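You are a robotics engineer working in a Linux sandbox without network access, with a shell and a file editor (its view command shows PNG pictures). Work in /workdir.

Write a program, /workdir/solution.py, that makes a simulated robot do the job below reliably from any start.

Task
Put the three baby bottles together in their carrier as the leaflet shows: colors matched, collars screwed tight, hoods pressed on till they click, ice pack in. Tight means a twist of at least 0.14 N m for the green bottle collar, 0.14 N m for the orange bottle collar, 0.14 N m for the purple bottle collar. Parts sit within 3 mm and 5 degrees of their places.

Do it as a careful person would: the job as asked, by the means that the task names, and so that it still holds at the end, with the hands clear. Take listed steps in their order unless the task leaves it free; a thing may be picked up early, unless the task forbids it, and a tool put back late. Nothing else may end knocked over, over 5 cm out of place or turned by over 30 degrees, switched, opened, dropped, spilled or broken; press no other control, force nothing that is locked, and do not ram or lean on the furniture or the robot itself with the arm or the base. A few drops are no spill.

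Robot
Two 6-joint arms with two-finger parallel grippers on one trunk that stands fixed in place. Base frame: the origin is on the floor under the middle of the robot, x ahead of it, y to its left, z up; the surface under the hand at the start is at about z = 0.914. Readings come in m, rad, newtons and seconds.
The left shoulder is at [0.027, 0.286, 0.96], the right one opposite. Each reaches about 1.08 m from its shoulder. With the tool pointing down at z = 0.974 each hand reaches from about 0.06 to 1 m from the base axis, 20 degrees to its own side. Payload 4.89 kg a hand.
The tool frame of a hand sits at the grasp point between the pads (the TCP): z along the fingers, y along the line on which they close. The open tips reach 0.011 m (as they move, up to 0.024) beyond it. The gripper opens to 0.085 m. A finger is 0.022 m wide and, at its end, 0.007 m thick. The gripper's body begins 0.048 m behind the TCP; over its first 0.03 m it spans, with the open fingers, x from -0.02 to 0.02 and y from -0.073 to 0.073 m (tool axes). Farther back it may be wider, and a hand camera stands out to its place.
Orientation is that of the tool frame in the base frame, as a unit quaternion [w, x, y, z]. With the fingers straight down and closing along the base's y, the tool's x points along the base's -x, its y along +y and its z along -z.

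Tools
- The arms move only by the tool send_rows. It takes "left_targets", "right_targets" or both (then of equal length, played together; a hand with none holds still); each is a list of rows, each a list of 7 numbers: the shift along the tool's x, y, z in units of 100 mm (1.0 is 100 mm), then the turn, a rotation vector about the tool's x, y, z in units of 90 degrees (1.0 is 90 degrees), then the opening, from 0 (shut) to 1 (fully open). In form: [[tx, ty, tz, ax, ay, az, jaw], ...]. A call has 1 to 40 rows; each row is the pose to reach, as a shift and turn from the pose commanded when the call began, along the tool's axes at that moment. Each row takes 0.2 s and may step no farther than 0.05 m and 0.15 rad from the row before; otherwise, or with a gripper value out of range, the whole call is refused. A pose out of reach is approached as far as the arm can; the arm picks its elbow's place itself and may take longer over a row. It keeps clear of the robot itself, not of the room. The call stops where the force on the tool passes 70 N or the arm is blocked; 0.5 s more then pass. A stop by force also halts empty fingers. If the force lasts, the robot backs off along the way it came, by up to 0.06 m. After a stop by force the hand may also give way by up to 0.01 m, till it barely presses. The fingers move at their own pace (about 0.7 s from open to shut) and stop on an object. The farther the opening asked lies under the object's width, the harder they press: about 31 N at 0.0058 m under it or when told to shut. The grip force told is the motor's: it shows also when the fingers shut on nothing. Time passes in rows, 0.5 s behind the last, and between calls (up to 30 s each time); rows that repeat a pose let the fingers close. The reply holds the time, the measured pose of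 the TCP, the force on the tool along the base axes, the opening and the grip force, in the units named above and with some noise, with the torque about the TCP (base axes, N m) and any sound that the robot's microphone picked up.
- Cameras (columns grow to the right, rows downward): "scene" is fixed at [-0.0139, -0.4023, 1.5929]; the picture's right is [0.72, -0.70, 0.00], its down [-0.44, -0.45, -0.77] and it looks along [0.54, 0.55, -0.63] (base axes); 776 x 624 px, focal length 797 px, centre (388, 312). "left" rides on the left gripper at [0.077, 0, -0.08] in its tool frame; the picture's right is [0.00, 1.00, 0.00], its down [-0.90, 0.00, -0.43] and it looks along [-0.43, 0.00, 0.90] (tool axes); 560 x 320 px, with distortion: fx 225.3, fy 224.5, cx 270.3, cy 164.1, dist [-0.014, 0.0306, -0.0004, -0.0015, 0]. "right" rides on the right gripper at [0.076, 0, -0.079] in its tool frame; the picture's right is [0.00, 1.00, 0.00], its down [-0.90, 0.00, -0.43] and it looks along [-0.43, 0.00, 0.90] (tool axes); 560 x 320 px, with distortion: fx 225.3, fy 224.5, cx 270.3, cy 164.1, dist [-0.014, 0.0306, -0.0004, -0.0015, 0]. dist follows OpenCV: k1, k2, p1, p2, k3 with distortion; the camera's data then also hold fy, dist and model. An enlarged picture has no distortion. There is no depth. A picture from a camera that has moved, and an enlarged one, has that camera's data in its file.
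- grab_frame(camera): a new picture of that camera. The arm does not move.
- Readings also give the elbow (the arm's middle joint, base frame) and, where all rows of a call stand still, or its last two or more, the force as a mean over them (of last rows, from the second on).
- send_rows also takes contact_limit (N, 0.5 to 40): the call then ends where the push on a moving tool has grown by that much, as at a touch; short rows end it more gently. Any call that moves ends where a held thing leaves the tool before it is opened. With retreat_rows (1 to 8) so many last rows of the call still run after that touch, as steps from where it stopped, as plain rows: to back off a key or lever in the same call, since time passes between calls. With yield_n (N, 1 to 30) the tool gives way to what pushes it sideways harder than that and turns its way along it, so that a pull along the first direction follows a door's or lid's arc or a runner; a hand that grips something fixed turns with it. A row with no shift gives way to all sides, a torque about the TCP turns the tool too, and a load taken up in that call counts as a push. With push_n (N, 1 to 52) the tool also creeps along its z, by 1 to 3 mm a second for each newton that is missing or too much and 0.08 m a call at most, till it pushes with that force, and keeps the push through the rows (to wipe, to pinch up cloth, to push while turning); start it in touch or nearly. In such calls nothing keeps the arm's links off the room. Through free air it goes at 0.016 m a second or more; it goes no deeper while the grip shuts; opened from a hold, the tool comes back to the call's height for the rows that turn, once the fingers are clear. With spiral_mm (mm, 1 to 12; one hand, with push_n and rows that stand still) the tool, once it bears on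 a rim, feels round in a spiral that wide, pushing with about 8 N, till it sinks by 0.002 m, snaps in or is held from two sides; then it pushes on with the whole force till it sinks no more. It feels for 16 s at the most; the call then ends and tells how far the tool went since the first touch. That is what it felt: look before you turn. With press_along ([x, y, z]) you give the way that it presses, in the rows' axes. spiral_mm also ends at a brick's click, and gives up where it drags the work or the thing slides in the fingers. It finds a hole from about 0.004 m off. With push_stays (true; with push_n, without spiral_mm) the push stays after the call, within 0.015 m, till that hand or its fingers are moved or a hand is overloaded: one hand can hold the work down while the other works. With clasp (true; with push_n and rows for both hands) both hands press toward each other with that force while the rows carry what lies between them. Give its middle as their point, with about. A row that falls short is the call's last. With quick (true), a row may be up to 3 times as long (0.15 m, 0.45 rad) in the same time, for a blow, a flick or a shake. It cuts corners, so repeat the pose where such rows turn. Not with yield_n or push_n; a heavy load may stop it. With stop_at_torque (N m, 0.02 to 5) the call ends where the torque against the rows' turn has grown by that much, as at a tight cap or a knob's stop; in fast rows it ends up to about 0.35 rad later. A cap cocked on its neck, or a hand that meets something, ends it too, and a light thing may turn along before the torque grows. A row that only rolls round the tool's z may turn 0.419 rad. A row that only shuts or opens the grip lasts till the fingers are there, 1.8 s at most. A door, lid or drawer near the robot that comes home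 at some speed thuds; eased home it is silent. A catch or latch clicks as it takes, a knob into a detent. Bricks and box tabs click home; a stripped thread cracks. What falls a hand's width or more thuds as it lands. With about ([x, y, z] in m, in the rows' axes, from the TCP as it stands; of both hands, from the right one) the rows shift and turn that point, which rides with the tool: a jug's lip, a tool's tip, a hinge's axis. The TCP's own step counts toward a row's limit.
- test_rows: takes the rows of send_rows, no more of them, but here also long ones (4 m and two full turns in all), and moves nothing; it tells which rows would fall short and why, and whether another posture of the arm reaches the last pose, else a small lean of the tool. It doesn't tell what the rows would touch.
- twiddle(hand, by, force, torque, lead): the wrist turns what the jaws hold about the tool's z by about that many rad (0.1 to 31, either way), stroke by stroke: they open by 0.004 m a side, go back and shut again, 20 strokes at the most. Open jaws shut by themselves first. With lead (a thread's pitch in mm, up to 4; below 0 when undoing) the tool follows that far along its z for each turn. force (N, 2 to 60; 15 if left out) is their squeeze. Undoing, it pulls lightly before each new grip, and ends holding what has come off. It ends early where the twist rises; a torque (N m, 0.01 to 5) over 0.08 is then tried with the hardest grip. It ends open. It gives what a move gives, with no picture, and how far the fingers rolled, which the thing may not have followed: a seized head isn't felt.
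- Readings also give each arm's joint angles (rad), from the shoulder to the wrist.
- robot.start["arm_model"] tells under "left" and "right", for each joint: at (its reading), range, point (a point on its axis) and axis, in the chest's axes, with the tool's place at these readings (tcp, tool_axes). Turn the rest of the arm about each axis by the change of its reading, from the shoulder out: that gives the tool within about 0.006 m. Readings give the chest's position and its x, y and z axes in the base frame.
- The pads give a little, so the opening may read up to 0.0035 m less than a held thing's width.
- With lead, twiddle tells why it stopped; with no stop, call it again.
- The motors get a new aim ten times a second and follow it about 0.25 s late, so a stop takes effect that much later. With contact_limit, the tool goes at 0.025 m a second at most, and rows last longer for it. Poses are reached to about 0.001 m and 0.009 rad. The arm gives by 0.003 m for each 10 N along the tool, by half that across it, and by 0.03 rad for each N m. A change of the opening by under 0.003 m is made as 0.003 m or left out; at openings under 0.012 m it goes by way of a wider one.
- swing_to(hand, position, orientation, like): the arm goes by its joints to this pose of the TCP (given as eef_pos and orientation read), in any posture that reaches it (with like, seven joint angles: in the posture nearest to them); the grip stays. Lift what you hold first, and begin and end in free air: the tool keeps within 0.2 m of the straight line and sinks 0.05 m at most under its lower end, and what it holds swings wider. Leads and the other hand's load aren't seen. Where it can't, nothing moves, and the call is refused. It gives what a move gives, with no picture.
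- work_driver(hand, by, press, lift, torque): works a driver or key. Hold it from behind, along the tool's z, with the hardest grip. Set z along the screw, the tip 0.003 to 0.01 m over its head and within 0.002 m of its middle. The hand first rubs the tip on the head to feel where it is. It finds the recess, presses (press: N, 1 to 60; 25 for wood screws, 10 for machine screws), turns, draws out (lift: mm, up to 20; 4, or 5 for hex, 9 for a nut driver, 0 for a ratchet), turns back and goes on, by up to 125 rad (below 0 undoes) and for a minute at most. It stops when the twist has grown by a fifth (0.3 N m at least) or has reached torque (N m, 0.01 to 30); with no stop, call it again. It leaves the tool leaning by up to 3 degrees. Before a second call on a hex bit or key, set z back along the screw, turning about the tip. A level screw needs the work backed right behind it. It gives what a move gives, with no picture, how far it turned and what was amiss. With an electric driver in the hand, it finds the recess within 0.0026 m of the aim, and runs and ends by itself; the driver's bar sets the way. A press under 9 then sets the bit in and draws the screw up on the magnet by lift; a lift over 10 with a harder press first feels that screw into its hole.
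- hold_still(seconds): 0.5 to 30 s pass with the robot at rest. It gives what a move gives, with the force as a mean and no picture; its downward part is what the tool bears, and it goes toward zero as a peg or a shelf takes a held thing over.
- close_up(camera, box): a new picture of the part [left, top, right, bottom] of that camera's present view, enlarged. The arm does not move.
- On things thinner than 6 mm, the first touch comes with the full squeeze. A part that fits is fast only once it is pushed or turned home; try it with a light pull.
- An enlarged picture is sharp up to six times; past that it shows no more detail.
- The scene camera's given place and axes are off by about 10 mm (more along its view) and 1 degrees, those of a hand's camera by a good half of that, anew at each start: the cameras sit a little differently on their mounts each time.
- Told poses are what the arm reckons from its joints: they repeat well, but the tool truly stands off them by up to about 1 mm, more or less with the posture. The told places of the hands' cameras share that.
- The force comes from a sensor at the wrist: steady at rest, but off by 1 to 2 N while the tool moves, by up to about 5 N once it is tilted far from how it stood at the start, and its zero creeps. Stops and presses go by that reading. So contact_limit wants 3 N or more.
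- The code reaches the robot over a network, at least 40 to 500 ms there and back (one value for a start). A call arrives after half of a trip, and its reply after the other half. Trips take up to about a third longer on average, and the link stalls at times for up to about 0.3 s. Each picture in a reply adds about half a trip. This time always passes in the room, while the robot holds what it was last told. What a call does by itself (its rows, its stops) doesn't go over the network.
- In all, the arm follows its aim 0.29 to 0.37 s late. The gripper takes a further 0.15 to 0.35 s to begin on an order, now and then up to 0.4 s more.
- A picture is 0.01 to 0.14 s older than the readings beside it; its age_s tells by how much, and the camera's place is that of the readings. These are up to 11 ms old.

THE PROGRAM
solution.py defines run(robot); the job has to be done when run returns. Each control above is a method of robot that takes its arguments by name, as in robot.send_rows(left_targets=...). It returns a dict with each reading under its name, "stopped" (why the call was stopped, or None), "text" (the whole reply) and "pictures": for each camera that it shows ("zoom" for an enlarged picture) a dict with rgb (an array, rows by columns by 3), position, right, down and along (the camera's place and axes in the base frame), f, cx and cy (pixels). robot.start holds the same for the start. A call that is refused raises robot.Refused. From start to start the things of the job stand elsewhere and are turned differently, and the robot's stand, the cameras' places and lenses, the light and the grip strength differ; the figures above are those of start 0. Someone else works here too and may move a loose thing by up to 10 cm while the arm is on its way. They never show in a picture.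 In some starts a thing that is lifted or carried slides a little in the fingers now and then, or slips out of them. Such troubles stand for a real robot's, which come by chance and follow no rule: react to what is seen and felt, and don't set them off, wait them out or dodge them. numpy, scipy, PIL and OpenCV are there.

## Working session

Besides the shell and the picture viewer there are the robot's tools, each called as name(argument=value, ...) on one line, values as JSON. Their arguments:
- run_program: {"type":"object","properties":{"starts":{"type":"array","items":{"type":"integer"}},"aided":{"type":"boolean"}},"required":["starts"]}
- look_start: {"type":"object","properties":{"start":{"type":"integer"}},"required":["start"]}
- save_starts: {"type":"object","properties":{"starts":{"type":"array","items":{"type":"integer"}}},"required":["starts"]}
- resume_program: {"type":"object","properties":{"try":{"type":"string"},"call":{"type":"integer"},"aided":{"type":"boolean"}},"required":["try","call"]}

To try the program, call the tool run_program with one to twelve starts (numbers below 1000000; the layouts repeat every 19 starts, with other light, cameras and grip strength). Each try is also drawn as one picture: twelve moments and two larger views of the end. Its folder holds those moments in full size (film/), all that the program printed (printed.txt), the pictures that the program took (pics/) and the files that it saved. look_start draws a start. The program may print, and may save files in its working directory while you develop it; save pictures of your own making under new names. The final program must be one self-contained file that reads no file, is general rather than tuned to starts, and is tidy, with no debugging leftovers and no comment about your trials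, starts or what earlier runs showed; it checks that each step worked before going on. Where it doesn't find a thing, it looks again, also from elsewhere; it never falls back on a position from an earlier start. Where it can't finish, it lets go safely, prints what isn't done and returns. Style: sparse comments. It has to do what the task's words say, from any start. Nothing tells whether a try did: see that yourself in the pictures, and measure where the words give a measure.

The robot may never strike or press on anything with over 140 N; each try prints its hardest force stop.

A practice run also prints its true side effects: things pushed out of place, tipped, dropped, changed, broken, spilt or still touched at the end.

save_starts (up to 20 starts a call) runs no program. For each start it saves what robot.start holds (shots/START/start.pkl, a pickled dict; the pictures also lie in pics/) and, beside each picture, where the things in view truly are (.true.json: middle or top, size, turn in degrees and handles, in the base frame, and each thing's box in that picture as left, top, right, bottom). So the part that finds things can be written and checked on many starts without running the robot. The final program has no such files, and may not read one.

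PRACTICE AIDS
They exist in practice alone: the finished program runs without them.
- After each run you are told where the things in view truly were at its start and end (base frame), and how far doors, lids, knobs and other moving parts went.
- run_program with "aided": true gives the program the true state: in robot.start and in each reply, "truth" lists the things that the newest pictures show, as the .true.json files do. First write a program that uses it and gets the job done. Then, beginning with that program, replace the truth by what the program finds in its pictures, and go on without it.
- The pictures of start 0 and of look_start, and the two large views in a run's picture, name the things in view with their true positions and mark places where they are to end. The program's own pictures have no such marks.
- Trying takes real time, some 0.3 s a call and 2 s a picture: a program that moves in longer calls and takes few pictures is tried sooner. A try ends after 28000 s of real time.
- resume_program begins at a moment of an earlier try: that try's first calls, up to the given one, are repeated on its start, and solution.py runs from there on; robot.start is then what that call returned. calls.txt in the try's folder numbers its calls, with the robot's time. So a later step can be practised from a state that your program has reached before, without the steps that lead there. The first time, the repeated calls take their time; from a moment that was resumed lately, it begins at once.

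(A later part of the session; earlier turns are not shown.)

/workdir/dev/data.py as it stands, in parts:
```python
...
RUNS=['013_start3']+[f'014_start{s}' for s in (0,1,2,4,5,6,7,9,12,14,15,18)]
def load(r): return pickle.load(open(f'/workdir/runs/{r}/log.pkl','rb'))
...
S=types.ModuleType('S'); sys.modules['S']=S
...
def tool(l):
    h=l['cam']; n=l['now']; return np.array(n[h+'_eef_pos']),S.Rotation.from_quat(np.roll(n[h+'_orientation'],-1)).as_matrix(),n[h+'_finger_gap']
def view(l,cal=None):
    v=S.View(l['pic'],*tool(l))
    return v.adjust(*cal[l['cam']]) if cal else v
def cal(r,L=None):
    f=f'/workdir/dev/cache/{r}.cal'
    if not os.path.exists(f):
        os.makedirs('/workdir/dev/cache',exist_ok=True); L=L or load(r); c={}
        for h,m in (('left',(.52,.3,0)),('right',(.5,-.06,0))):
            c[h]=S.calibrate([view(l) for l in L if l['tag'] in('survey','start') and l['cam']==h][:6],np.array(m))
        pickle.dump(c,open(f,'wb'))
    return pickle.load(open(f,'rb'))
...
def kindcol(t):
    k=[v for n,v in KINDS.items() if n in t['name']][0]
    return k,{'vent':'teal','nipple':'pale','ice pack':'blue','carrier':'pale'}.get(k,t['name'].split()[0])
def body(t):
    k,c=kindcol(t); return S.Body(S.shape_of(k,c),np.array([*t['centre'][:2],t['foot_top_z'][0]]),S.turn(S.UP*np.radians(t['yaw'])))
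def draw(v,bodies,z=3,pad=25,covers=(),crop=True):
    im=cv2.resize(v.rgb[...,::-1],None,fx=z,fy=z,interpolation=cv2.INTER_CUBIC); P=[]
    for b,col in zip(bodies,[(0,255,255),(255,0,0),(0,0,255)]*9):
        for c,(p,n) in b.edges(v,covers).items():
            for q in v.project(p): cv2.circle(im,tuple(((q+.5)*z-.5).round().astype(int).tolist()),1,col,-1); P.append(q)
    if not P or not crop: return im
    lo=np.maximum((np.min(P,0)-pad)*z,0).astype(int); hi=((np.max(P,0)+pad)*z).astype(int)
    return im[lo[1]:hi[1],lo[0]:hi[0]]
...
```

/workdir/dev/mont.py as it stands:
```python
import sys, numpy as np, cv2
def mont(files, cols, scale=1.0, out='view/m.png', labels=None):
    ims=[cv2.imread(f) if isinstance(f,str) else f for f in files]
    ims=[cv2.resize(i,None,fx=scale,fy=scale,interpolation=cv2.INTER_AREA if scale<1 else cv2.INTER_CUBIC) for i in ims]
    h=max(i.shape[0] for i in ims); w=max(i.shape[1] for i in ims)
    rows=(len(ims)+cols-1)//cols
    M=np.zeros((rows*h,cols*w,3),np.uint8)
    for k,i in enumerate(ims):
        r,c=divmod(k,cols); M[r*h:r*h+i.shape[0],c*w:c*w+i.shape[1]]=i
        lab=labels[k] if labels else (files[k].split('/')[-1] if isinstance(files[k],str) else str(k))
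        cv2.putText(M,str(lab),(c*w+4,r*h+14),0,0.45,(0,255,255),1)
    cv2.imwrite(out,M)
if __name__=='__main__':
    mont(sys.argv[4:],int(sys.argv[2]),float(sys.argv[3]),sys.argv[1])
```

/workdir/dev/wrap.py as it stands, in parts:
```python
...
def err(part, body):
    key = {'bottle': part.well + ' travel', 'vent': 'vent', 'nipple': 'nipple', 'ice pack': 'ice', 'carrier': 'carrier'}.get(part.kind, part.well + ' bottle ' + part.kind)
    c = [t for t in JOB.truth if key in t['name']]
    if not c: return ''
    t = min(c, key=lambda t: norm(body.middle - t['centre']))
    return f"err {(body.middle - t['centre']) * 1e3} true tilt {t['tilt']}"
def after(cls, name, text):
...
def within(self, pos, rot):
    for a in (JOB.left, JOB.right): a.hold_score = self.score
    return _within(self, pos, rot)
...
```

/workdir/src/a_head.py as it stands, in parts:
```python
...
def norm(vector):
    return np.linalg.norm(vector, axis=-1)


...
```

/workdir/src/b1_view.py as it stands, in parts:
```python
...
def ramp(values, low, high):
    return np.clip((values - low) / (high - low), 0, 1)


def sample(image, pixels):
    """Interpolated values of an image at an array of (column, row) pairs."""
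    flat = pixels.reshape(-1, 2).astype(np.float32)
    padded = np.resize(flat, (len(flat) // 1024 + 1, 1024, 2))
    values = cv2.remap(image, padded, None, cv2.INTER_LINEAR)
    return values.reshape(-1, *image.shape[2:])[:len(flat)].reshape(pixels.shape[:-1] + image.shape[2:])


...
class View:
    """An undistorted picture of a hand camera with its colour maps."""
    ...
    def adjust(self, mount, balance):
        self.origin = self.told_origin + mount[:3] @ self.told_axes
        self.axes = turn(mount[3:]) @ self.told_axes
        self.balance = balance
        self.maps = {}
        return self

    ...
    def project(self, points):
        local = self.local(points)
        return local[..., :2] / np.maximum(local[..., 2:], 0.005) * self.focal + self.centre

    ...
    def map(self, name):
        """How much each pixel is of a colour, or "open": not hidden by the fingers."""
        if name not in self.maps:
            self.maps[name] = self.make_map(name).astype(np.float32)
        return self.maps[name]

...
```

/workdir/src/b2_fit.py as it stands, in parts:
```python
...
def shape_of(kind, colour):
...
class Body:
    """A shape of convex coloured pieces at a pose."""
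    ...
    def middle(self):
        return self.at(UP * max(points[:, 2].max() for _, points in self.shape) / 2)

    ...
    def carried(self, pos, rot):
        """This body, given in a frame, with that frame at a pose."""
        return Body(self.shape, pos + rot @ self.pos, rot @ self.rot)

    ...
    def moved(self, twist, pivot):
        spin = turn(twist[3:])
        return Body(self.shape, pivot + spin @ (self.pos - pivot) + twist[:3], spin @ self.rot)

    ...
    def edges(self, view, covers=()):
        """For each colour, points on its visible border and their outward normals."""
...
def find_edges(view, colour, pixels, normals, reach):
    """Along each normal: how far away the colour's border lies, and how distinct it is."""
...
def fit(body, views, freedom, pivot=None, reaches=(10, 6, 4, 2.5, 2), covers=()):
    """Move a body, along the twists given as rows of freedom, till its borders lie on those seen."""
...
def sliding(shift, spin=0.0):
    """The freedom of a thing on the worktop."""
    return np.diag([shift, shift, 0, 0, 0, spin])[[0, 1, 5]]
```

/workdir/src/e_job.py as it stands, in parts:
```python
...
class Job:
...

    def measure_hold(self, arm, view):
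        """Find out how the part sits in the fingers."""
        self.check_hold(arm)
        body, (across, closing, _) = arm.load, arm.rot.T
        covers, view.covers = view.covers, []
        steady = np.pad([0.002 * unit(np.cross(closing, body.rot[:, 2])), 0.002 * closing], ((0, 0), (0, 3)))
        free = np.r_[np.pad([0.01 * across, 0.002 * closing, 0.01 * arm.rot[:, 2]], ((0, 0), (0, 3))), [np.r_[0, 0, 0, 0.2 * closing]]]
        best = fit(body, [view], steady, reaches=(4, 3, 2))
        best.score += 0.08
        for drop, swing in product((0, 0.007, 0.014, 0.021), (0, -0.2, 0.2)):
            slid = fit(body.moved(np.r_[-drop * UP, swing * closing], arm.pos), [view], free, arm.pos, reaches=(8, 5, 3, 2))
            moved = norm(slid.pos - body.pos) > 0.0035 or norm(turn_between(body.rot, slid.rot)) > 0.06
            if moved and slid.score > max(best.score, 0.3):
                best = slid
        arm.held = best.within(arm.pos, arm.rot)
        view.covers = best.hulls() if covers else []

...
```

View /workdir/runs/016_start31/film.png

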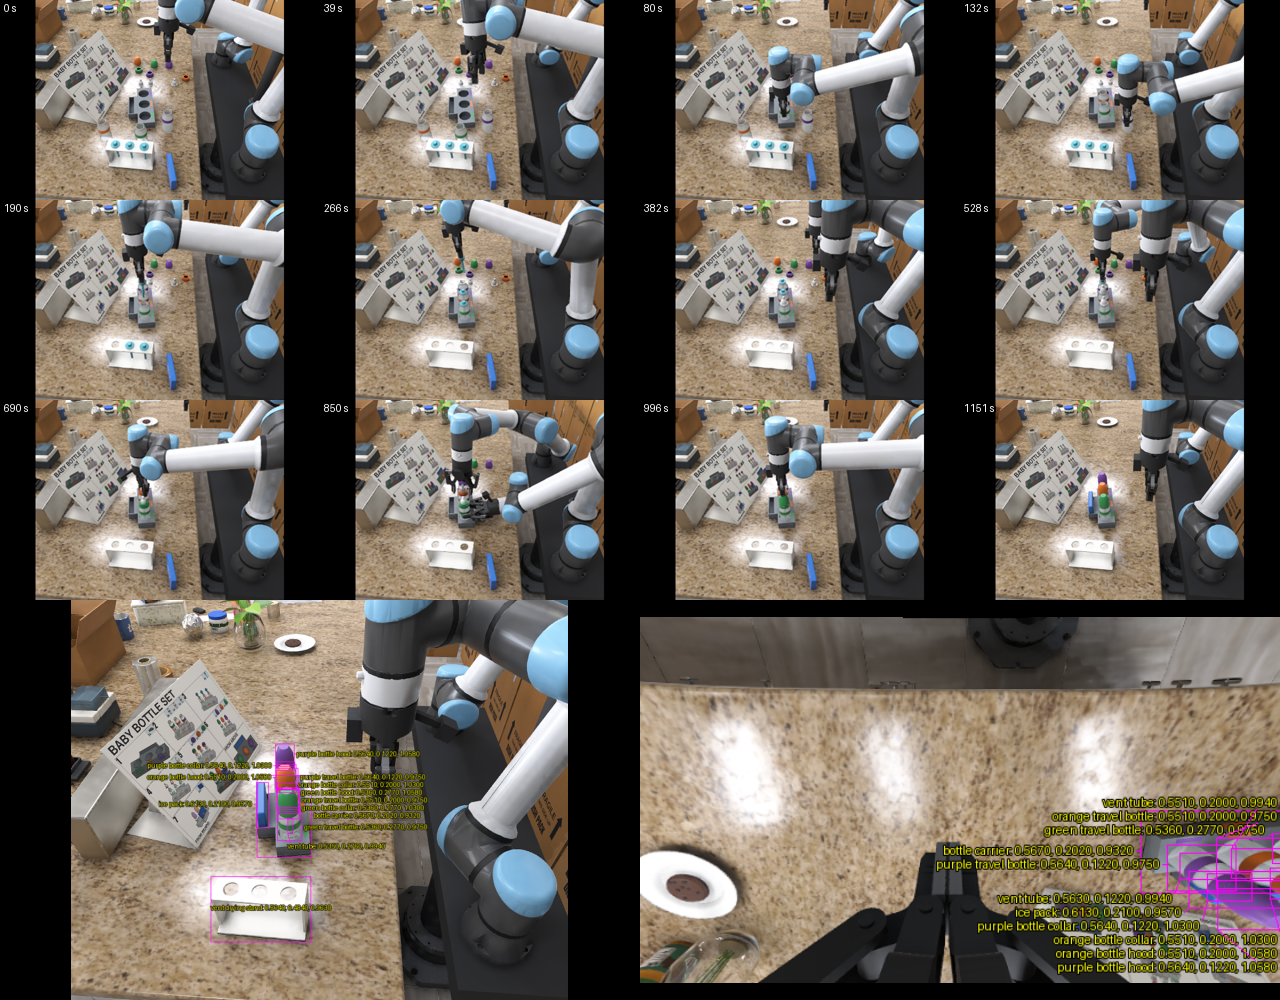

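```bash
cd /workdir; cut -c1-210 runs/016_start31/trace.txt | grep -v "follow .* shift [01]\.[0-9] " | sed 's/true tilt/tt/; s/measure_hold/mh/' | sed -n '1p;20,200p'
```

```text
  46.9 #32 survey c0.62 b0.52 b0.64 b0.57 v0.92 v0.94 v0.94 n0.58 n0.61 n0.68 c0.77 c0.79 c0.80 h0.87 h0.85 h0.84 i0.84
 170.6 #113 take green vent left gap 0.0152 22.6 yaw -0.00 lean 0
 173.7 #116 mh [-7.5 -1.8 68.4] pitch 6.2 0.77 err [ 8.6 -2.2 -3.9] tt 0
 177.2 #119 mh [-5.6 -1.9 70.7] pitch 2.9 0.75 err [ 5.8 -0.8 -7.1] tt 6
 178.7 #121 mh [-5.2 -1.4 70.7] pitch 2.9 0.77 err [ 6.8 -0.5 -7. ] tt 3
 186.1 #123 lower short -6.7 yaw -0.00 F [ 1.1 -0.1  3.6]
 190.1 #127 mh [-4.  -1.7 64.1] pitch 4.6 0.78 err [ 3.2 -0.8 -0.5] tt 0
 191.7 #129 mh [-3.9 -1.4 64.1] pitch 4.6 0.85 err [ 3.1 -1.5 -1.1] tt 2
 201.4 #133 lower short -0.7 yaw -0.01 F [ 0.4 -0.6  1.9]
 205.7 #137 confirm green vent err [ 1.9 -1.5  0.6] tt 0
 220.8 #147 take orange vent left gap 0.0152 22.7 yaw 0.00 lean 0
 223.9 #150 mh [-8.4 -1.3 72.9] pitch 4.1 0.76 err [ 9.8 -1.6 -9.6] tt 0
 227.8 #153 mh [-8.2 -1.7 72.9] pitch 4.1 0.71 err [  8.6  -0.4 -10.7] tt 4
 229.3 #155 mh [-4.8 -1.2 65.8] pitch 5.1 0.72 err [ 5.7 -0.8 -3.3] tt 4
 239.3 #159 lower short -2.9 yaw 0.00 F [ 0.6 -0.7  1.9]
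 243.6 #163 confirm orange vent err [ 2.1 -1.6  0.6] tt 0
 258.9 #173 take purple vent left gap 0.0152 22.4 yaw -0.00 lean 0
 262.0 #176 mh [-9.5 -1.4 72.6] pitch 5.7 0.69 err [10.5 -1.4 -8.6] tt 0
 266.3 #179 mh [-9.  -1.4 72.6] pitch 5.7 0.80 err [ 9.5  0.1 -9.3] tt 6
 267.8 #181 mh [-8.9 -1.  72.7] pitch 5.7 0.81 err [ 9.3  0.3 -9.4] tt 6
 273.8 #185 lower short 74.3 yaw -0.00 F [ 0.6 -0.4  0.4]
 291.2 #186    ! send_rows rows<insert<install None ['the left tool went since the first touch: [-0.0009, 0.0015, -0.0027]']
 292.4 #187 lower short 71.4 yaw -0.00 F [ 0.8 -0.8  2.6]
 295.8 #191 mh [ 3.  -2.  66.9] pitch -7.1 0.69 err [ 2.7 -0.7 -4.9] tt 12
 297.6 #193 mh [ 2.3 -1.6 67. ] pitch -7.1 0.84 err [ 4.5 -0.3 -4.4] tt 1
 307.6 #197 lower short -4.3 yaw 0.00 F [ 0.5 -0.5  1.2]
 311.7 #201 mh [ 2.  -1.2 67. ] pitch -7.1 0.85 err [ 4.5 -0.5 -4.1] tt 1
 313.2 #203 mh [ 1.8 -1.3 67.1] pitch -7.1 0.82 err [ 3.9  0.  -4.1] tt 1
 323.2 #207 lower short -4.0 yaw 0.00 F [1.  0.2 1.3]
 327.3 #211 mh [ 2.2 -1.1 67. ] pitch -7.1 0.82 err [ 3.5 -0.1 -4.3] tt 2
 328.8 #213 mh [ 2.  -1.2 67. ] pitch -7.1 0.80 err [ 3.6 -0.1 -5. ] tt 2
 338.7 #217 lower short -3.8 yaw -0.01 F [0.5 0.  1.7]
 343.0 #221 confirm purple vent err [1.5 0.2 0.6] tt 0
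 357.2 #230 take green nipple left gap 0.0249 26.4 yaw 0.01 lean nan
 360.7 #233 mh [-0.5 -1.1  8. ] pitch -0.0 0.58 err [ 3.1 -1.3 -0.8] tt 0
 363.4 #235 mh [ 0.5 -1.5  8. ] pitch -0.0 0.60 err [ 2.3 -1.2  0.2] tt 0
 365.1 #237 mh [ 0.5 -1.4  8. ] pitch -0.0 0.76 err [ 2.5 -0.7 -0.2] tt 0
 371.1 #241 lower short -0.2 yaw 0.01 F [0.6 0.1 2. ]
 375.3 #245 confirm green nipple err [ 2.8 -1.4  0.3] tt 0
 394.4 #256 take orange nipple right gap 0.0249 25.9 yaw -0.01 lean 0
 397.9 #259 mh [-1.1  0.6  7.2] pitch -0.1 0.81 err [ 2.   1.  -0.1] tt 0
 400.6 #261 mh [-1.3  0.4  7.2] pitch -0.1 0.20 err [2.3 0.8 0. ] tt 0
 402.3 #263 mh [0.  0.6 7.2] pitch -0.1 0.66 err [1.3 0.6 0.2] tt 0
 405.9 #265 lower short -0.2 yaw -0.01 F [ 0.  -0.5  2.2]
 410.2 #269 confirm orange nipple err [1.3 1.1 0.3] tt 0
 424.8 #278 take purple nipple right gap 0.0249 23.4 yaw -0.00 lean 0
 428.3 #281 mh [-7.9 -0.  26.5] pitch 4.4 0.36 err [ 10.2   0.4 -19.3] tt 0
 431.4 #284 mh [-8.2  0.1 26.5] pitch 4.4 0.33 err [  8.8   1.9 -20.9] tt 5
 433.1 #286 mh [-8.1  0.6 26.5] pitch 4.4 0.45 err [  8.8   1.6 -20.6] tt 5
 439.1 #290 lower short -6.9 yaw 0.00 F [ 0.1 -0.7  2.8]
 443.0 #294 mh [-8.2  0.9 26.5] pitch 4.4 0.33 err [  8.5   2.2 -20.6] tt 5
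 444.8 #296 mh [-8.   0.8 26.5] pitch 4.4 0.41 err [  9.    2.3 -20.2] tt 4
 448.5 #298 lower short -7.2 yaw -0.00 F [ 0.2 -0.7  3.8]
 452.4 #302 mh [-8.1  1.5 26.5] pitch 4.4 0.35 err [  8.7   2.8 -20.3] tt 5
 454.1 #304 mh [-8.2  0.9 26.5] pitch 4.4 0.46 err [  9.2   2.  -20. ] tt 5
 457.7 #306 lower short -7.1 yaw 0.00 F [ 0.  -0.3  3.6]
 461.6 #310 mh [-8.4  1.6 26.4] pitch 4.4 0.30 err [  9.    3.1 -20.6] tt 5
 463.3 #312 mh [-8.2  0.8 26.5] pitch 4.4 0.46 err [  8.2   2.6 -20.3] tt 5
 469.3 #316 lower short -7.2 yaw -0.00 F [ 0.  -0.7  2.4]
 478.4 #322 mh [-8.5  0.4 26.4] pitch 4.4 0.50 err [  9.5   0.8 -20.2] tt 4
 482.7 #324 lower short -8.3 yaw -0.17 F [-0.1 -0.3  1.3]
 486.4 #326 set_down [ 423.6  120.4 1023.3] lean 4
 504.4 #338 identify purple nipple True [421.8 115.8 934.3] tilt 0 score 0.76 err [0.8 0.8 0.3] tt 0
 516.6 #345 take purple nipple right gap 0.0249 26.6 yaw -0.00 lean 0
 520.1 #348 mh [-0.6  0.5  8.9] pitch -4.8 0.50 err [ 2.1  0.3 -1.2] tt 0
 522.2 #350 mh [-0.9  0.1  9. ] pitch -4.8 0.50 err [ 2.4  0.3 -0.8] tt 5
 523.9 #352 mh [-1.   0.5  9. ] pitch -4.8 0.41 err [ 2.8  1.1 -1.2] tt 5
 529.8 #356 lower short -0.0 yaw -0.01 F [-0.4 -0.7  0.9]
 534.1 #360 confirm purple nipple err [0.8 0.4 0.3] tt 0
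 555.1 #371 take green collar left gap 0.0448 30.1 yaw 0.26 lean 0
 558.6 #374 mh [-0.3 -1.4 13.2] pitch 0.2 0.81 err [ 2.  -0.9  0. ] tt 0
 562.0 #376 mh [-0.3 -1.3 13.2] pitch 0.2 0.77 err [ 2.6 -1.1 -0.5] tt 0
 563.6 #378 mh [ 1.2 -1.6 11.3] pitch 5.6 0.76 err [ 1.3 -1.9  1.4] tt 1
 571.1 #382 lower short 2.7 yaw -0.01 F [ 0.8 -0.1  0.7]
 575.4 #386 confirm green collar err [ 2.4 -2.2 -0.8] tt 0
 589.4 #394 roll stroke 1.0446 0.01
 605.3 #402 roll stroke 1.0442 0.01
 621.9 #410 roll stroke 1.0447 0.12
 628.6 #414 run_down green collar
 647.1 #425 take orange collar right gap 0.0441 23.1 yaw 0.00 lean nan
 650.6 #428 mh [-0.7  0.3 12.9] pitch 0.0 0.90 err [ 1.5  0.5 -0.4] tt 0
 653.7 #430 mh [-0.9  0.4 12.8] pitch 0.0 0.84 err [ 0.7  0.5 -0.7] tt 0
 655.2 #432 mh [-1.   0.4 12.8] pitch 0.0 0.83 err [ 1.7  0.9 -0.6] tt 0
 663.1 #436 lower short 0.4 yaw 0.01 F [ 0.3 -0.4  1.8]
 667.4 #440 confirm orange collar err [ 1.3 -0.1 -0.8] tt 0
 690.3 #451 roll stroke 1.0432 0.03
 704.4 #457 roll stroke 1.0433 0.04
 720.9 #465 roll stroke 1.0437 0.13
 727.7 #469 run_down orange collar
 746.5 #480 take purple collar right gap 0.0448 29.8 yaw 0.00 lean 0
 750.0 #483 mh [-0.2  0.6 13.1] pitch -0.1 0.88 err [ 1.3  0.5 -0.5] tt 0
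 752.3 #485 mh [-0.3  0.4 13.1] pitch -0.1 0.85 err [0.9 0.8 0. ] tt 0
 753.8 #487 mh [-0.4  0.7 13.1] pitch -0.1 0.91 err [1.2 0.8 0.1] tt 0
 761.6 #491 lower short 0.3 yaw 0.01 F [ 0.2 -1.1  1.9]
 765.9 #495 confirm purple collar err [ 1.7  0.4 -0.8] tt 0
 781.5 #504 roll stroke 1.0435 0.02
 797.4 #512 roll stroke 1.0432 0.03
 811.3 #518 roll stroke 1.0441 0.12
 818.0 #522 run_down purple collar
 845.8 #532 hold_bottle green F [ 1.  -0.3  2.5]
 871.8 #546 tighten green collar [0.19, 0.21]
 884.2 #549 hold_bottle orange F [ 1.6 -0.3  2. ]
 908.3 #563 tighten orange collar [0.2, 0.22]
 921.1 #566 hold_bottle purple F [1.6 0.  2.6]
 923.7 #568 follow_carrier True 0.47 err [-0.4  0.9  0.2] tt 0
 945.0 #580 tighten purple collar [0.21, 0.22]
 970.7 #593 take green hood left gap 0.0424 21.9 yaw 0.00 lean 0
 974.1 #596 mh [-0.4 -1.7  1.7] pitch 0.0 0.81 err [ 2.4 -1.5 -0. ] tt 0
 977.8 #598 mh [ 0.2 -1.7  1.7] pitch 0.0 0.80 err [ 2.  -1.6  0.2] tt 0
 979.3 #600 mh [ 0.  -1.9  1.7] pitch 0.0 0.75 err [ 2.1 -1.4  0.4] tt 0
 986.6 #604 lower short -0.3 yaw 0.01 F [ 0.  -0.3  2.9]
 990.9 #608 confirm green hood err [ 2.5 -1.3  0.6] tt 0
 998.6 #612    ! send_rows rows<press None ['heard: snap']
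 999.6 #613 press green hood
1017.2 #623 take orange hood right gap 0.0424 21.8 yaw -0.00 lean 0
1020.7 #626 mh [-0.1  0.5  2.2] pitch -0.3 0.60 err [ 1.1  0.3 -0.2] tt 0
1024.2 #628 mh [-0.2  0.7  3.1] pitch 3.8 0.54 err [ 0.8  0.4 -0.4] tt 0
1025.7 #630 mh [0.2 0.8 3.1] pitch 3.8 0.56 err [ 0.9  0.2 -0.7] tt 4
1030.6 #632 lower short 1.7 yaw -0.01 F [ 0.4 -1.8  0.8]
1034.9 #636 confirm orange hood err [-0.  -0.1  0.6] tt 0
1049.4 #642    ! send_rows rows<press None ['heard: snap']
1050.5 #643 press orange hood
1069.0 #654 take purple hood right gap 0.042 20.9 yaw 0.00 lean 0
1072.5 #657 mh [-0.5  0.5  2.2] pitch -0.1 0.87 
1075.6 #659 mh [-0.4  0.6  2.2] pitch -0.1 0.84 
1077.1 #661 mh [-0.5  0.9  2.2] pitch -0.1 0.78 
1084.5 #665 lower short -0.4 yaw 0.00 F [ 0.5 -1.3  1.6]
1088.8 #669 confirm purple hood 
1096.6 #673    ! send_rows rows<press None ['heard: snap']
1097.6 #674 press purple hood
1114.7 #683 take ice pack left gap 0.0199 30.8 yaw -1.37 lean 0
1118.2 #686 mh [-40.    0.2  42.2] pitch 0.4 0.89 err [ 1.  -2.1 -0.4] tt 0
1126.8 #691 mh [-38.2  -0.6  42.2] pitch 0.4 0.94 err [ 0.6  0.8 -0.1] tt 1
1128.6 #693 mh [-37.7  -0.1  42.2] pitch 0.4 0.96 err [ 0.5 -0.1 -0.4] tt 0
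1137.3 #695 lower short 0.9 yaw 1.57 F [ 0.3 -0.3  1.5]
1142.0 #699 follow_carrier True 0.46 err [-0.7 -1.2  0.2] tt 0
1142.0 #699 confirm ice pack err [-0.9 -1.1 -0.5] tt 0
```

```bash
cd /workdir/dev; cat >> data.py <<'E'
def view2(l):
    v=S.View(l['pic'],*tool(l)); return v.adjust(*l['cal'])
def heldbody(l):
    n,p,R=l['held']; w,_,k=n.partition(' ') if n!='ice pack' else ('','',n)
    c={'vent':'teal','nipple':'pale','ice pack':'blue'}.get(k,w); return S.Body(S.shape_of(k,c),p,R).carried(*tool(l)[:2])
E
cat > t_mh.py <<'E'
from data import *
L=load('016_start31'); ims=[]
for n,n2 in ((116,119),(150,153),(176,179),(281,284),(378,382),(628,630)):
    l=[x for x in L if x['n']==n][0]; l2=[x for x in L if x['n']>n][0]; v=view2(l)
    b=heldbody(l); bs=[b]
    if l2['held']: l3=dict(l); l3['held']=l2['held']; bs.append(heldbody(l3))
    im=draw(v,bs,z=3,crop=False); ims.append(im[250:900,500:1130])
cv2.imwrite('/tmp/a.png',np.vstack([np.hstack(ims[:3]),np.hstack(ims[3:])]))
E
python t_mh.py
```

```text
(no output)
```

View /tmp/a.png

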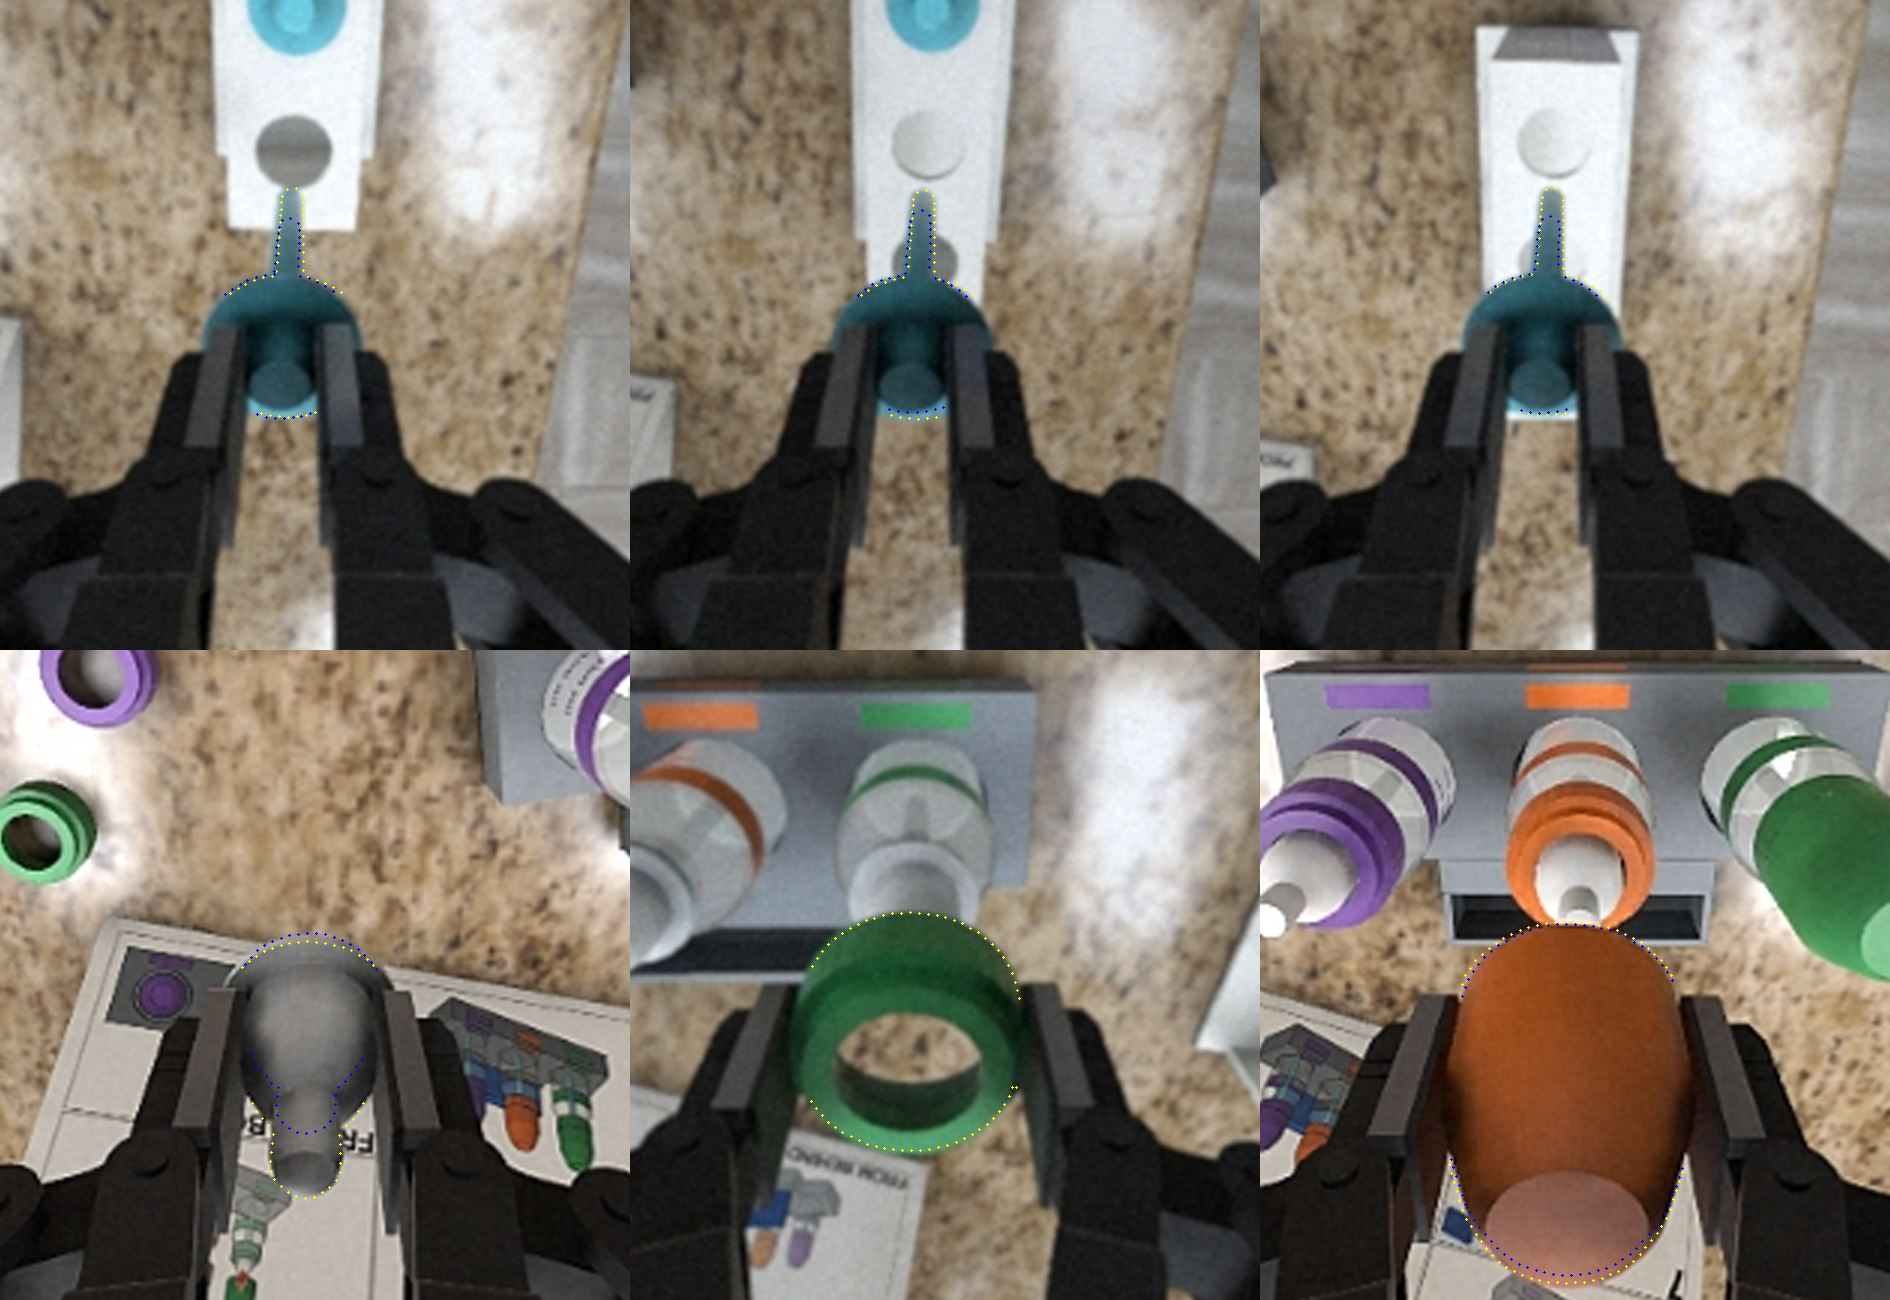

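```bash
cd /workdir/dev; cat t_hand.py; python - <<'E'
from data import *
from collections import Counter
L=load('014_start12'); print(Counter(l['tag'] for l in L))
L=load('016_start31'); print(Counter(l['tag'] for l in L)); print(L[20]['truth'][0])
E
```

```text
from data import *
import collections
E=collections.defaultdict(list); GR=dict(bottle=.081,vent=.1125,nipple=.028,collar=.023,hood=.025)
for r in RUNS:
    L=load(r); C=cal(r,L)
    for l in L:
        tg=l['tag'].split()
        if tg[0] in('hover','held'):
            v=view(l,C); p,R,g=tool(l)
            c=[t for t in l['truth'] if kindcol(t)[0]==tg[1] and np.linalg.norm((t['centre']-p)[:2])<.012 and abs(t['foot_top_z'][0]+GR[tg[1]]-p[2])<.025]
            if not c or abs(R[2,2])<.999: continue
            b=body(c[0]); b0=S.Body(b.shape,p+R[:,2]*GR[tg[1]],R@np.diag([-1,1,-1.]))
            F=np.array([np.r_[R[:,0]*.005,0,0,0],np.r_[R[:,1]*.005,0,0,0],np.r_[R[:,2]*.01,0,0,0],np.r_[0,0,0,R[:,1]*.1]])
            f=S.fit(b0,[v],F,pivot=p); loc=(f.pos-p)@R*1e3; tl=(b.pos-p)@R*1e3
            E[tg[0]+' '+tg[1]].append((*loc[:2],loc[2]-GR[tg[1]]*1e3,*(loc-tl),np.degrees(np.arcsin(f.rot[:,2]@R[:,0])),f.score,RUNS.index(r)))
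for k,e in E.items():
    e=np.array(e); print(f'{k:14}',len(e),'mean',np.median(e[:,:7],0),'sd',e[:,:7].std(0),'score',np.percentile(e[:,7],[0,10,50]))
for i,r in enumerate(RUNS):
    print(r,*[np.array([x[:3] for k in ks for x in E[k] if x[-1]==i] or [[0,0,0]]).mean(0) for ks in (['hover bottle'],['hover vent'],['hover nipple'],['hover collar'],['hover hood'])])
Counter({'survey': 11, 'start': 3, 'look vent vent': 3, 'pre vent vent': 3, 'held vent vent': 3, 'look nipple nipple': 3, 'pre nipple nipple': 3, 'held nipple nipple': 3, 'look bottle green travel': 1, 'pre bottle green travel': 1, 'held bottle green travel': 1, 'hover bottle green travel green': 1, 'down bottle green travel green': 1, 'after bottle green travel green': 1, 'look bottle orange travel': 1, 'pre bottle orange travel': 1, 'held bottle orange travel': 1, 'hover bottle orange travel orange': 1, 'down bottle orange travel orange': 1, 'after bottle orange travel orange': 1, 'look bottle purple travel': 1, 'pre bottle purple travel': 1, 'held bottle purple travel': 1, 'hover bottle purple travel purple': 1, 'down bottle purple travel purple': 1, 'after bottle purple travel purple': 1, 'hover vent vent green': 1, 'down vent vent green': 1, 'after vent vent green': 1, 'hover vent vent orange': 1, 'down vent vent orange': 1, 'after vent vent orange': 1, 'hover vent vent purple': 1, 'down vent vent purple': 1, 'after vent vent purple': 1, 'hover nipple nipple green': 1, 'down nipple nipple green': 1, 'after nipple nipple green': 1, 'hover nipple nipple orange': 1, 'down nipple nipple orange': 1, 'after nipple nipple orange': 1, 'hover nipple nipple purple': 1, 'down nipple nipple purple': 1, 'after nipple nipple purple': 1, 'look collar green collar': 1, 'pre collar green collar': 1, 'held collar green collar':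 1, 'hover collar green collar green': 1, 'down collar green collar green': 1, 'after collar green collar green': 1, 'look collar orange collar': 1, 'pre collar orange collar': 1, 'held collar orange collar': 1, 'hover collar orange collar orange': 1, 'down collar orange collar orange': 1, 'after collar orange collar orange': 1, 'look collar purple collar': 1, 'pre collar purple collar': 1, 'held collar purple collar': 1, 'hover collar purple collar purple': 1, 'stuck collar purple collar purple': 1, 'down collar purple collar purple': 1, 'after collar purple collar purple': 1, 'holdlook green': 1, 'holding green': 1, 'turnlook green': 1, 'tight green': 1, 'holdlook orange': 1, 'holding orange': 1, 'turnlook orange': 1, 'tight orange': 1, 'holdlook purple': 1, 'holding purple': 1, 'turnlook purple': 1, 'tight purple': 1, 'look hood green hood': 1, 'pre hood green hood': 1, 'held hood green hood': 1, 'hover hood green hood green': 1, 'down hood green hood green': 1, 'after hood green hood green': 1, 'look hood orange hood': 1, 'pre hood orange hood': 1, 'held hood orange hood': 1, 'hover hood orange hood orange': 1, 'down hood orange hood orange': 1, 'after hood orange hood orange': 1})
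Counter({'insert<install': 48, 'take<install': 34, 'install<<module>': 17, 'confirm<install': 16, 'look_round<survey': 10, 'look_round<seek<take': 5, 'start': 3, 'over_bottle<run_down': 3, 'over_bottle<twist<tighten': 3, 'set_down<let_go<install': 1})
{'name': 'bottle carrier', 'centre': [0.567, 0.202, 0.932], 'size': [0.244, 0.122, 0.036], 'yaw': -80.0, 'tilt': 0, 'foot_top_z': [0.914, 0.95]}
```

```bash
cd /workdir/dev; cat > mk_held.py <<'E'
from data import *
D=[]
for r in RUNS:
    L=load(r); C=cal(r,L); prior=None
    for l in L:
        tg=l['tag'].split()
        if tg[0]=='pre':
            v=view(l,C); p,R,g=tool(l); prior=None
            c=[t for t in l['truth'] if kindcol(t)[0]==tg[1] and np.linalg.norm((t['centre']-p)[:2])<.008 and t['tilt']<3]
            if c:
                b=body(c[0]); sb=S.Body(b.shape[tg[1]=='vent':],b.pos,b.rot); f=S.fit(sb,[v],S.sliding(.02)); prior=(kindcol(c[0]),S.Body(b.shape,f.pos,b.rot).within(p,R))
        if tg[0] in('hover','held') and prior and prior[0][0]==tg[1]:
            p,R,g=tool(l); b=prior[1].carried(p,R)
            c=[t for t in l['truth'] if kindcol(t)[0]==tg[1] and np.linalg.norm((t['centre']-b.middle))<.03]
            if not c: continue
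            l=dict(l,cal=C[l['cam']]); D.append(dict(r=r,l=l,kc=prior[0],pos=prior[1].pos,rot=prior[1].rot,drop=b.middle[2]-c[0]['centre'][2]))
for r in ('016_start21','016_start31'):
    L=load(r); prior=None
    for l in L:
        if l['tag'].startswith('install'): prior=l['held']
        if l['tag'].startswith(('install','insert')):
            l=dict(l,held=prior); b=heldbody(l); k=prior[0].split(' ',1)[1] if prior[0]!='ice pack' else 'ice pack'
            c=[t for t in l['truth'] if kindcol(t)[0]==k and np.linalg.norm((t['centre']-b.middle))<.01 and abs(t['tilt']-np.degrees(b.tilt))<2]
            if c: D.append(dict(r=r,l=l,kc=kindcol(c[0]),pos=prior[1],rot=prior[2],drop=b.middle[2]-c[0]['centre'][2]))
pickle.dump(D,open('cache/held.pkl','wb')); print(len(D),[(d['r'],d['kc'],round(d['drop']*1e3)) for d in D if abs(d['drop'])>.002])
E
python mk_held.py; cat > t_mh2.py <<'E'
from data import *
import collections
D=pickle.load(open('cache/held.pkl','rb')); E=collections.defaultdict(list)
def generic(b,v):
    P=[(p,n) for p,n in b.edges(v).values()]
    if not P: return 0
    p,n=(np.concatenate(c) for c in zip(*P)); px=v.project(p); st=np.arange(-2.5,2.6,.5); t=n[:,::-1]*[1,-1]
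    lines=px[:,None]+n[:,None]*st[:,None]
    sh=np.mean([S.sample(v.map('log'),lines+k*t[:,None]) for k in (-3,-1.5,0,1.5,3)],0)
    sl=S.norm(sh[:,4:]-sh[:,:-4]); best=sl[:,1:-1].max(1)
    return np.sum(S.ramp(best,.1,.35))/(len(best)+5)
for d in D:
    if abs(d['drop'])>.002: continue
    l=d['l']; v=view2(l); p,R,g=tool(l); b=S.Body(S.shape_of(*d['kc']),d['pos'],d['rot']).carried(p,R)
    F=np.array([np.r_[R[:,0]*.0005,0,0,0],np.r_[R[:,1]*.002,0,0,0],np.r_[R[:,2]*.001,0,0,0]])
    row=[]
    for dz in (0,.005,.01,.015,-.005,-.01,-.015):
        f=S.fit(b.moved(np.r_[0,0,-dz,0,0,0],p),[v],F,reaches=(3,2)); row.append((f.score,generic(f,v),*((f.pos-b.pos)@R*1e3)))
    E[d['kc'][0]].append(row)
for k,e in E.items():
    e=np.array(e); print(k,len(e),'offset',np.median(e[:,0,2:],0),e[:,0,2:].std(0))
    for j,nm in enumerate(('colour','generic','sum')):
        s=e[:,:,j] if j<2 else e[:,:,:2].mean(2)
        print('  ',nm,'true',np.percentile(s[:,0],[0,5,50]),'margin vs slid',np.percentile(s[:,0]-s[:,1:4].max(1),[0,5,50]),'vs unslid',np.percentile(s[:,0]-s[:,4:].max(1),[0,5,50]))
E
python t_mh2.py
```

```text
427 [('014_start12', ('bottle', 'orange'), 18)]
bottle 94 offset [ 0.46  0.02 -0.6 ] [0.3  0.72 0.36]
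   colour true [0.45 0.48 0.55] margin vs slid [0.01 0.02 0.07] vs unslid [-0.06 -0.    0.09]
   generic true [0.61 0.66 0.75] margin vs slid [-0.06 -0.02  0.04] vs unslid [-0.08 -0.03  0.02]
   sum true [0.55 0.6  0.65] margin vs slid [-0.02  0.    0.06] vs unslid [-0.07 -0.    0.06]
vent 90 offset [-0.01  0.01  0.08] [0.15 0.54 0.27]
   colour true [0.34 0.36 0.6 ] margin vs slid [-0.03  0.01  0.18] vs unslid [0.05 0.07 0.19]
   generic true [0.37 0.39 0.81] margin vs slid [-0.04 -0.01  0.01] vs unslid [-0.02 -0.    0.06]
   sum true [0.36 0.38 0.72] margin vs slid [-0.01  0.01  0.08] vs unslid [0.03 0.03 0.12]
nipple 94 offset [0.12 0.02 0.24] [0.23 0.62 0.33]
   colour true [0.14 0.22 0.65] margin vs slid [-0.04 -0.01  0.25] vs unslid [0.07 0.12 0.53]
   generic true [0.56 0.72 0.85] margin vs slid [0.   0.04 0.16] vs unslid [0.21 0.26 0.46]
   sum true [0.44 0.48 0.75] margin vs slid [0.04 0.07 0.18] vs unslid [0.18 0.24 0.51]
collar 85 offset [ 0.05  0.03 -0.05] [0.32 0.7  0.5 ]
   colour true [0.69 0.81 0.87] margin vs slid [0.04 0.08 0.27] vs unslid [0.01 0.1  0.35]
   generic true [0.7  0.73 0.88] margin vs slid [-0.01 -0.    0.02] vs unslid [-0.01 -0.    0.11]
   sum true [0.75 0.79 0.87] margin vs slid [0.02 0.04 0.15] vs unslid [0.01 0.05 0.24]
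hood 57 offset [-0.4   0.    0.67] [0.28 0.68 0.47]
   colour true [0.29 0.37 0.54] margin vs slid [-0.18 -0.11  0.06] vs unslid [0.09 0.17 0.32]
   generic true [0.62 0.69 0.87] margin vs slid [-0.08 -0.05  0.09] vs unslid [0.05 0.17 0.37]
   sum true [0.49 0.56 0.7 ] margin vs slid [-0.11 -0.04  0.07] vs unslid [0.1  0.18 0.34]
ice pack 6 offset [-0.18  0.56 -0.03] [0.29 0.34 0.13]
   colour true [0.64 0.65 0.74] margin vs slid [0.02 0.03 0.04] vs unslid [-0.01 -0.01  0.02]
   generic true [0.74 0.74 0.82] margin vs slid [-0.13 -0.12 -0.05] vs unslid [-0.06 -0.06 -0.02]
   sum true [0.69 0.69 0.78] margin vs slid [-0.02 -0.02  0.01] vs unslid [-0.03 -0.03 -0.  ]
```

```bash
cd /workdir/dev; cat > t_mh3.py <<'E'
from data import *
import collections, itertools
from scipy.spatial.distance import cdist
D=pickle.load(open('cache/held.pkl','rb')); E=collections.defaultdict(list)
def support(b,v,slack=1.5):
    out=[np.zeros((0,3))]
    for c,(p,n) in b.edges(v).items():
        px=v.project(p); o,k=S.find_edges(v,c,px,n,2*slack); out.append(np.c_[px,S.ramp(k,.15,.5)*np.exp(-(o/slack)**2)])
    return np.concatenate(out)
def contest(a,b):
    if not len(a) or not len(b): return 0,0,0,0
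    d=cdist(a[:,:2],b[:,:2])>2.7; A=a[d.all(1),2]; B=b[d.all(0),2]
    return A.sum()/(len(A)+3),B.sum()/(len(B)+3),len(A),len(B)
def measure(b,v,p,R):
    pad=p+R[:,2]*.012
    F=np.array([np.r_[R[:,0]*.0003,0,0,0],np.r_[R[:,1]*.002,0,0,0],np.r_[0,0,.001,0,0,0]])
    st=S.fit(b,[v],F,reaches=(4,3,2)); s0=support(st,v); best=(-9,)
    F=np.r_[F,[np.r_[0,0,0,R[:,1]*.02]]]
    for dz,sw in itertools.product(np.arange(0,.026,.004),(0,)):
        f=S.fit(st.moved(np.r_[0,0,-dz,R[:,1]*sw],pad),[v],F,pad,reaches=(4,2)); a,c,na,nb=contest(s0,support(f,v))
        best=max(best,(c-a,a,c,(b.middle-f.middle)[2]*1e3))
    return best
for d in D[::int(sys.argv[1])]:
    l=d['l']; v=view2(l); p,R,g=tool(l); b=S.Body(S.shape_of(*d['kc']),d['pos'],d['rot']).carried(p,R)
    if abs(d['drop'])>.002: print('real',measure(b,v,p,R)); continue
    E[d['kc'][0]].append([measure(b.moved(np.r_[0,0,dz,0,0,0],p),v,p,R) for dz in (0,.006,.013)])
for k,e in E.items():
    e=np.array(e); print(k,len(e))
    for j,dz in enumerate((0,6,13)):
        print('  ',dz,'margin',np.percentile(e[:,j,0],[0,10,50,90,100]),'steady',np.percentile(e[:,j,1],[0,50,90,100]),'alt',np.percentile(e[:,j,2],[0,10,50,100]),'drop',np.percentile(e[:,j,3],[0,10,50,90,100]).round(1))
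E
time python t_mh3.py 1
```

```text
real (np.float64(0.4538989190451308), np.float64(0.007508286916391797), np.float64(0.46140720596152257), np.float64(16.978393389793567))
bottle 94
   0 margin [-0.23 -0.    0.    0.19  0.27] steady [0.   0.   0.08 0.23] alt [0.  0.  0.  0.4] drop [-1.4 -0.9  0.7  1.7  3.1]
   6 margin [-0.35  0.    0.02  0.29  0.54] steady [0.   0.   0.08 0.35] alt [0.   0.   0.03 0.64] drop [3.6 4.7 5.4 6.2 8.2]
   13 margin [0.27 0.39 0.55 0.75 0.84] steady [0.   0.01 0.05 0.13] alt [0.31 0.41 0.58 0.85] drop [ 9.8 11.1 11.9 13.3 15.3]
vent 90
   0 margin [0.   0.   0.   0.22 0.25] steady [0. 0. 0. 0.] alt [0.   0.   0.   0.25] drop [0.2 0.9 1.7 2.6 3.8]
   6 margin [0.   0.   0.62 0.79 0.83] steady [0.   0.01 0.08 0.27] alt [0.   0.   0.64 0.83] drop [3.4 4.8 6.  7.3 9.2]
   13 margin [0.49 0.63 0.7  0.79 0.82] steady [0.   0.   0.01 0.04] alt [0.49 0.63 0.7  0.83] drop [11.8 12.4 14.  14.6 15.7]
nipple 94
   0 margin [-0.25  0.    0.    0.05  0.23] steady [0.   0.   0.   0.25] alt [0.   0.   0.   0.23] drop [-1.1 -0.1  0.5  2.8  8.1]
   6 margin [0.13 0.29 0.62 0.77 0.85] steady [0.   0.01 0.09 0.17] alt [0.15 0.37 0.64 0.86] drop [4.5 5.2 7.1 8.1 8.4]
   13 margin [0.13 0.23 0.6  0.78 0.83] steady [0.   0.02 0.1  0.15] alt [0.19 0.32 0.64 0.83] drop [11.8 12.5 13.  15.7 20. ]
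collar 85
   0 margin [0.   0.   0.   0.22 0.45] steady [0. 0. 0. 0.] alt [0.   0.   0.   0.45] drop [-0.7 -0.4  0.4  1.1  1.6]
   6 margin [0.   0.   0.   0.51 0.89] steady [0.   0.   0.   0.04] alt [0.   0.   0.   0.91] drop [4.9 5.5 6.1 6.6 6.8]
   13 margin [0.66 0.81 0.88 0.91 0.92] steady [0.   0.   0.05 0.07] alt [0.72 0.85 0.89 0.93] drop [11.7 12.3 13.  13.7 14.3]
hood 57
   0 margin [0.   0.   0.08 0.23 0.45] steady [0.   0.   0.13 0.34] alt [0.   0.   0.14 0.52] drop [-0.4  0.8  1.7  2.6  4.6]
   6 margin [0.02 0.22 0.43 0.63 0.76] steady [0.   0.03 0.1  0.3 ] alt [0.18 0.3  0.44 0.76] drop [5.5 5.7 6.6 8.1 9.5]
   13 margin [0.28 0.41 0.53 0.69 0.76] steady [0.   0.02 0.05 0.09] alt [0.32 0.43 0.56 0.77] drop [12.1 12.8 14.2 15.  16. ]
ice pack 6
   0 margin [0.11 0.16 0.28 0.37 0.39] steady [0.   0.   0.11 0.21] alt [0.22 0.23 0.32 0.39] drop [ 2.1  2.2  4.2  8.1 10.1]
   6 margin [0.02 0.1  0.41 0.64 0.68] steady [0.  0.  0.1 0.2] alt [0.19 0.2  0.41 0.68] drop [ 5.5  6.9  8.5 11.5 14.2]
   13 margin [0.65 0.67 0.72 0.83 0.83] steady [0.   0.02 0.03 0.03] alt [0.65 0.67 0.74 0.86] drop [10.6 10.7 11.7 13.4 13.4]
real	0m42.805s
user	0m42.468s
sys	0m1.499s
```

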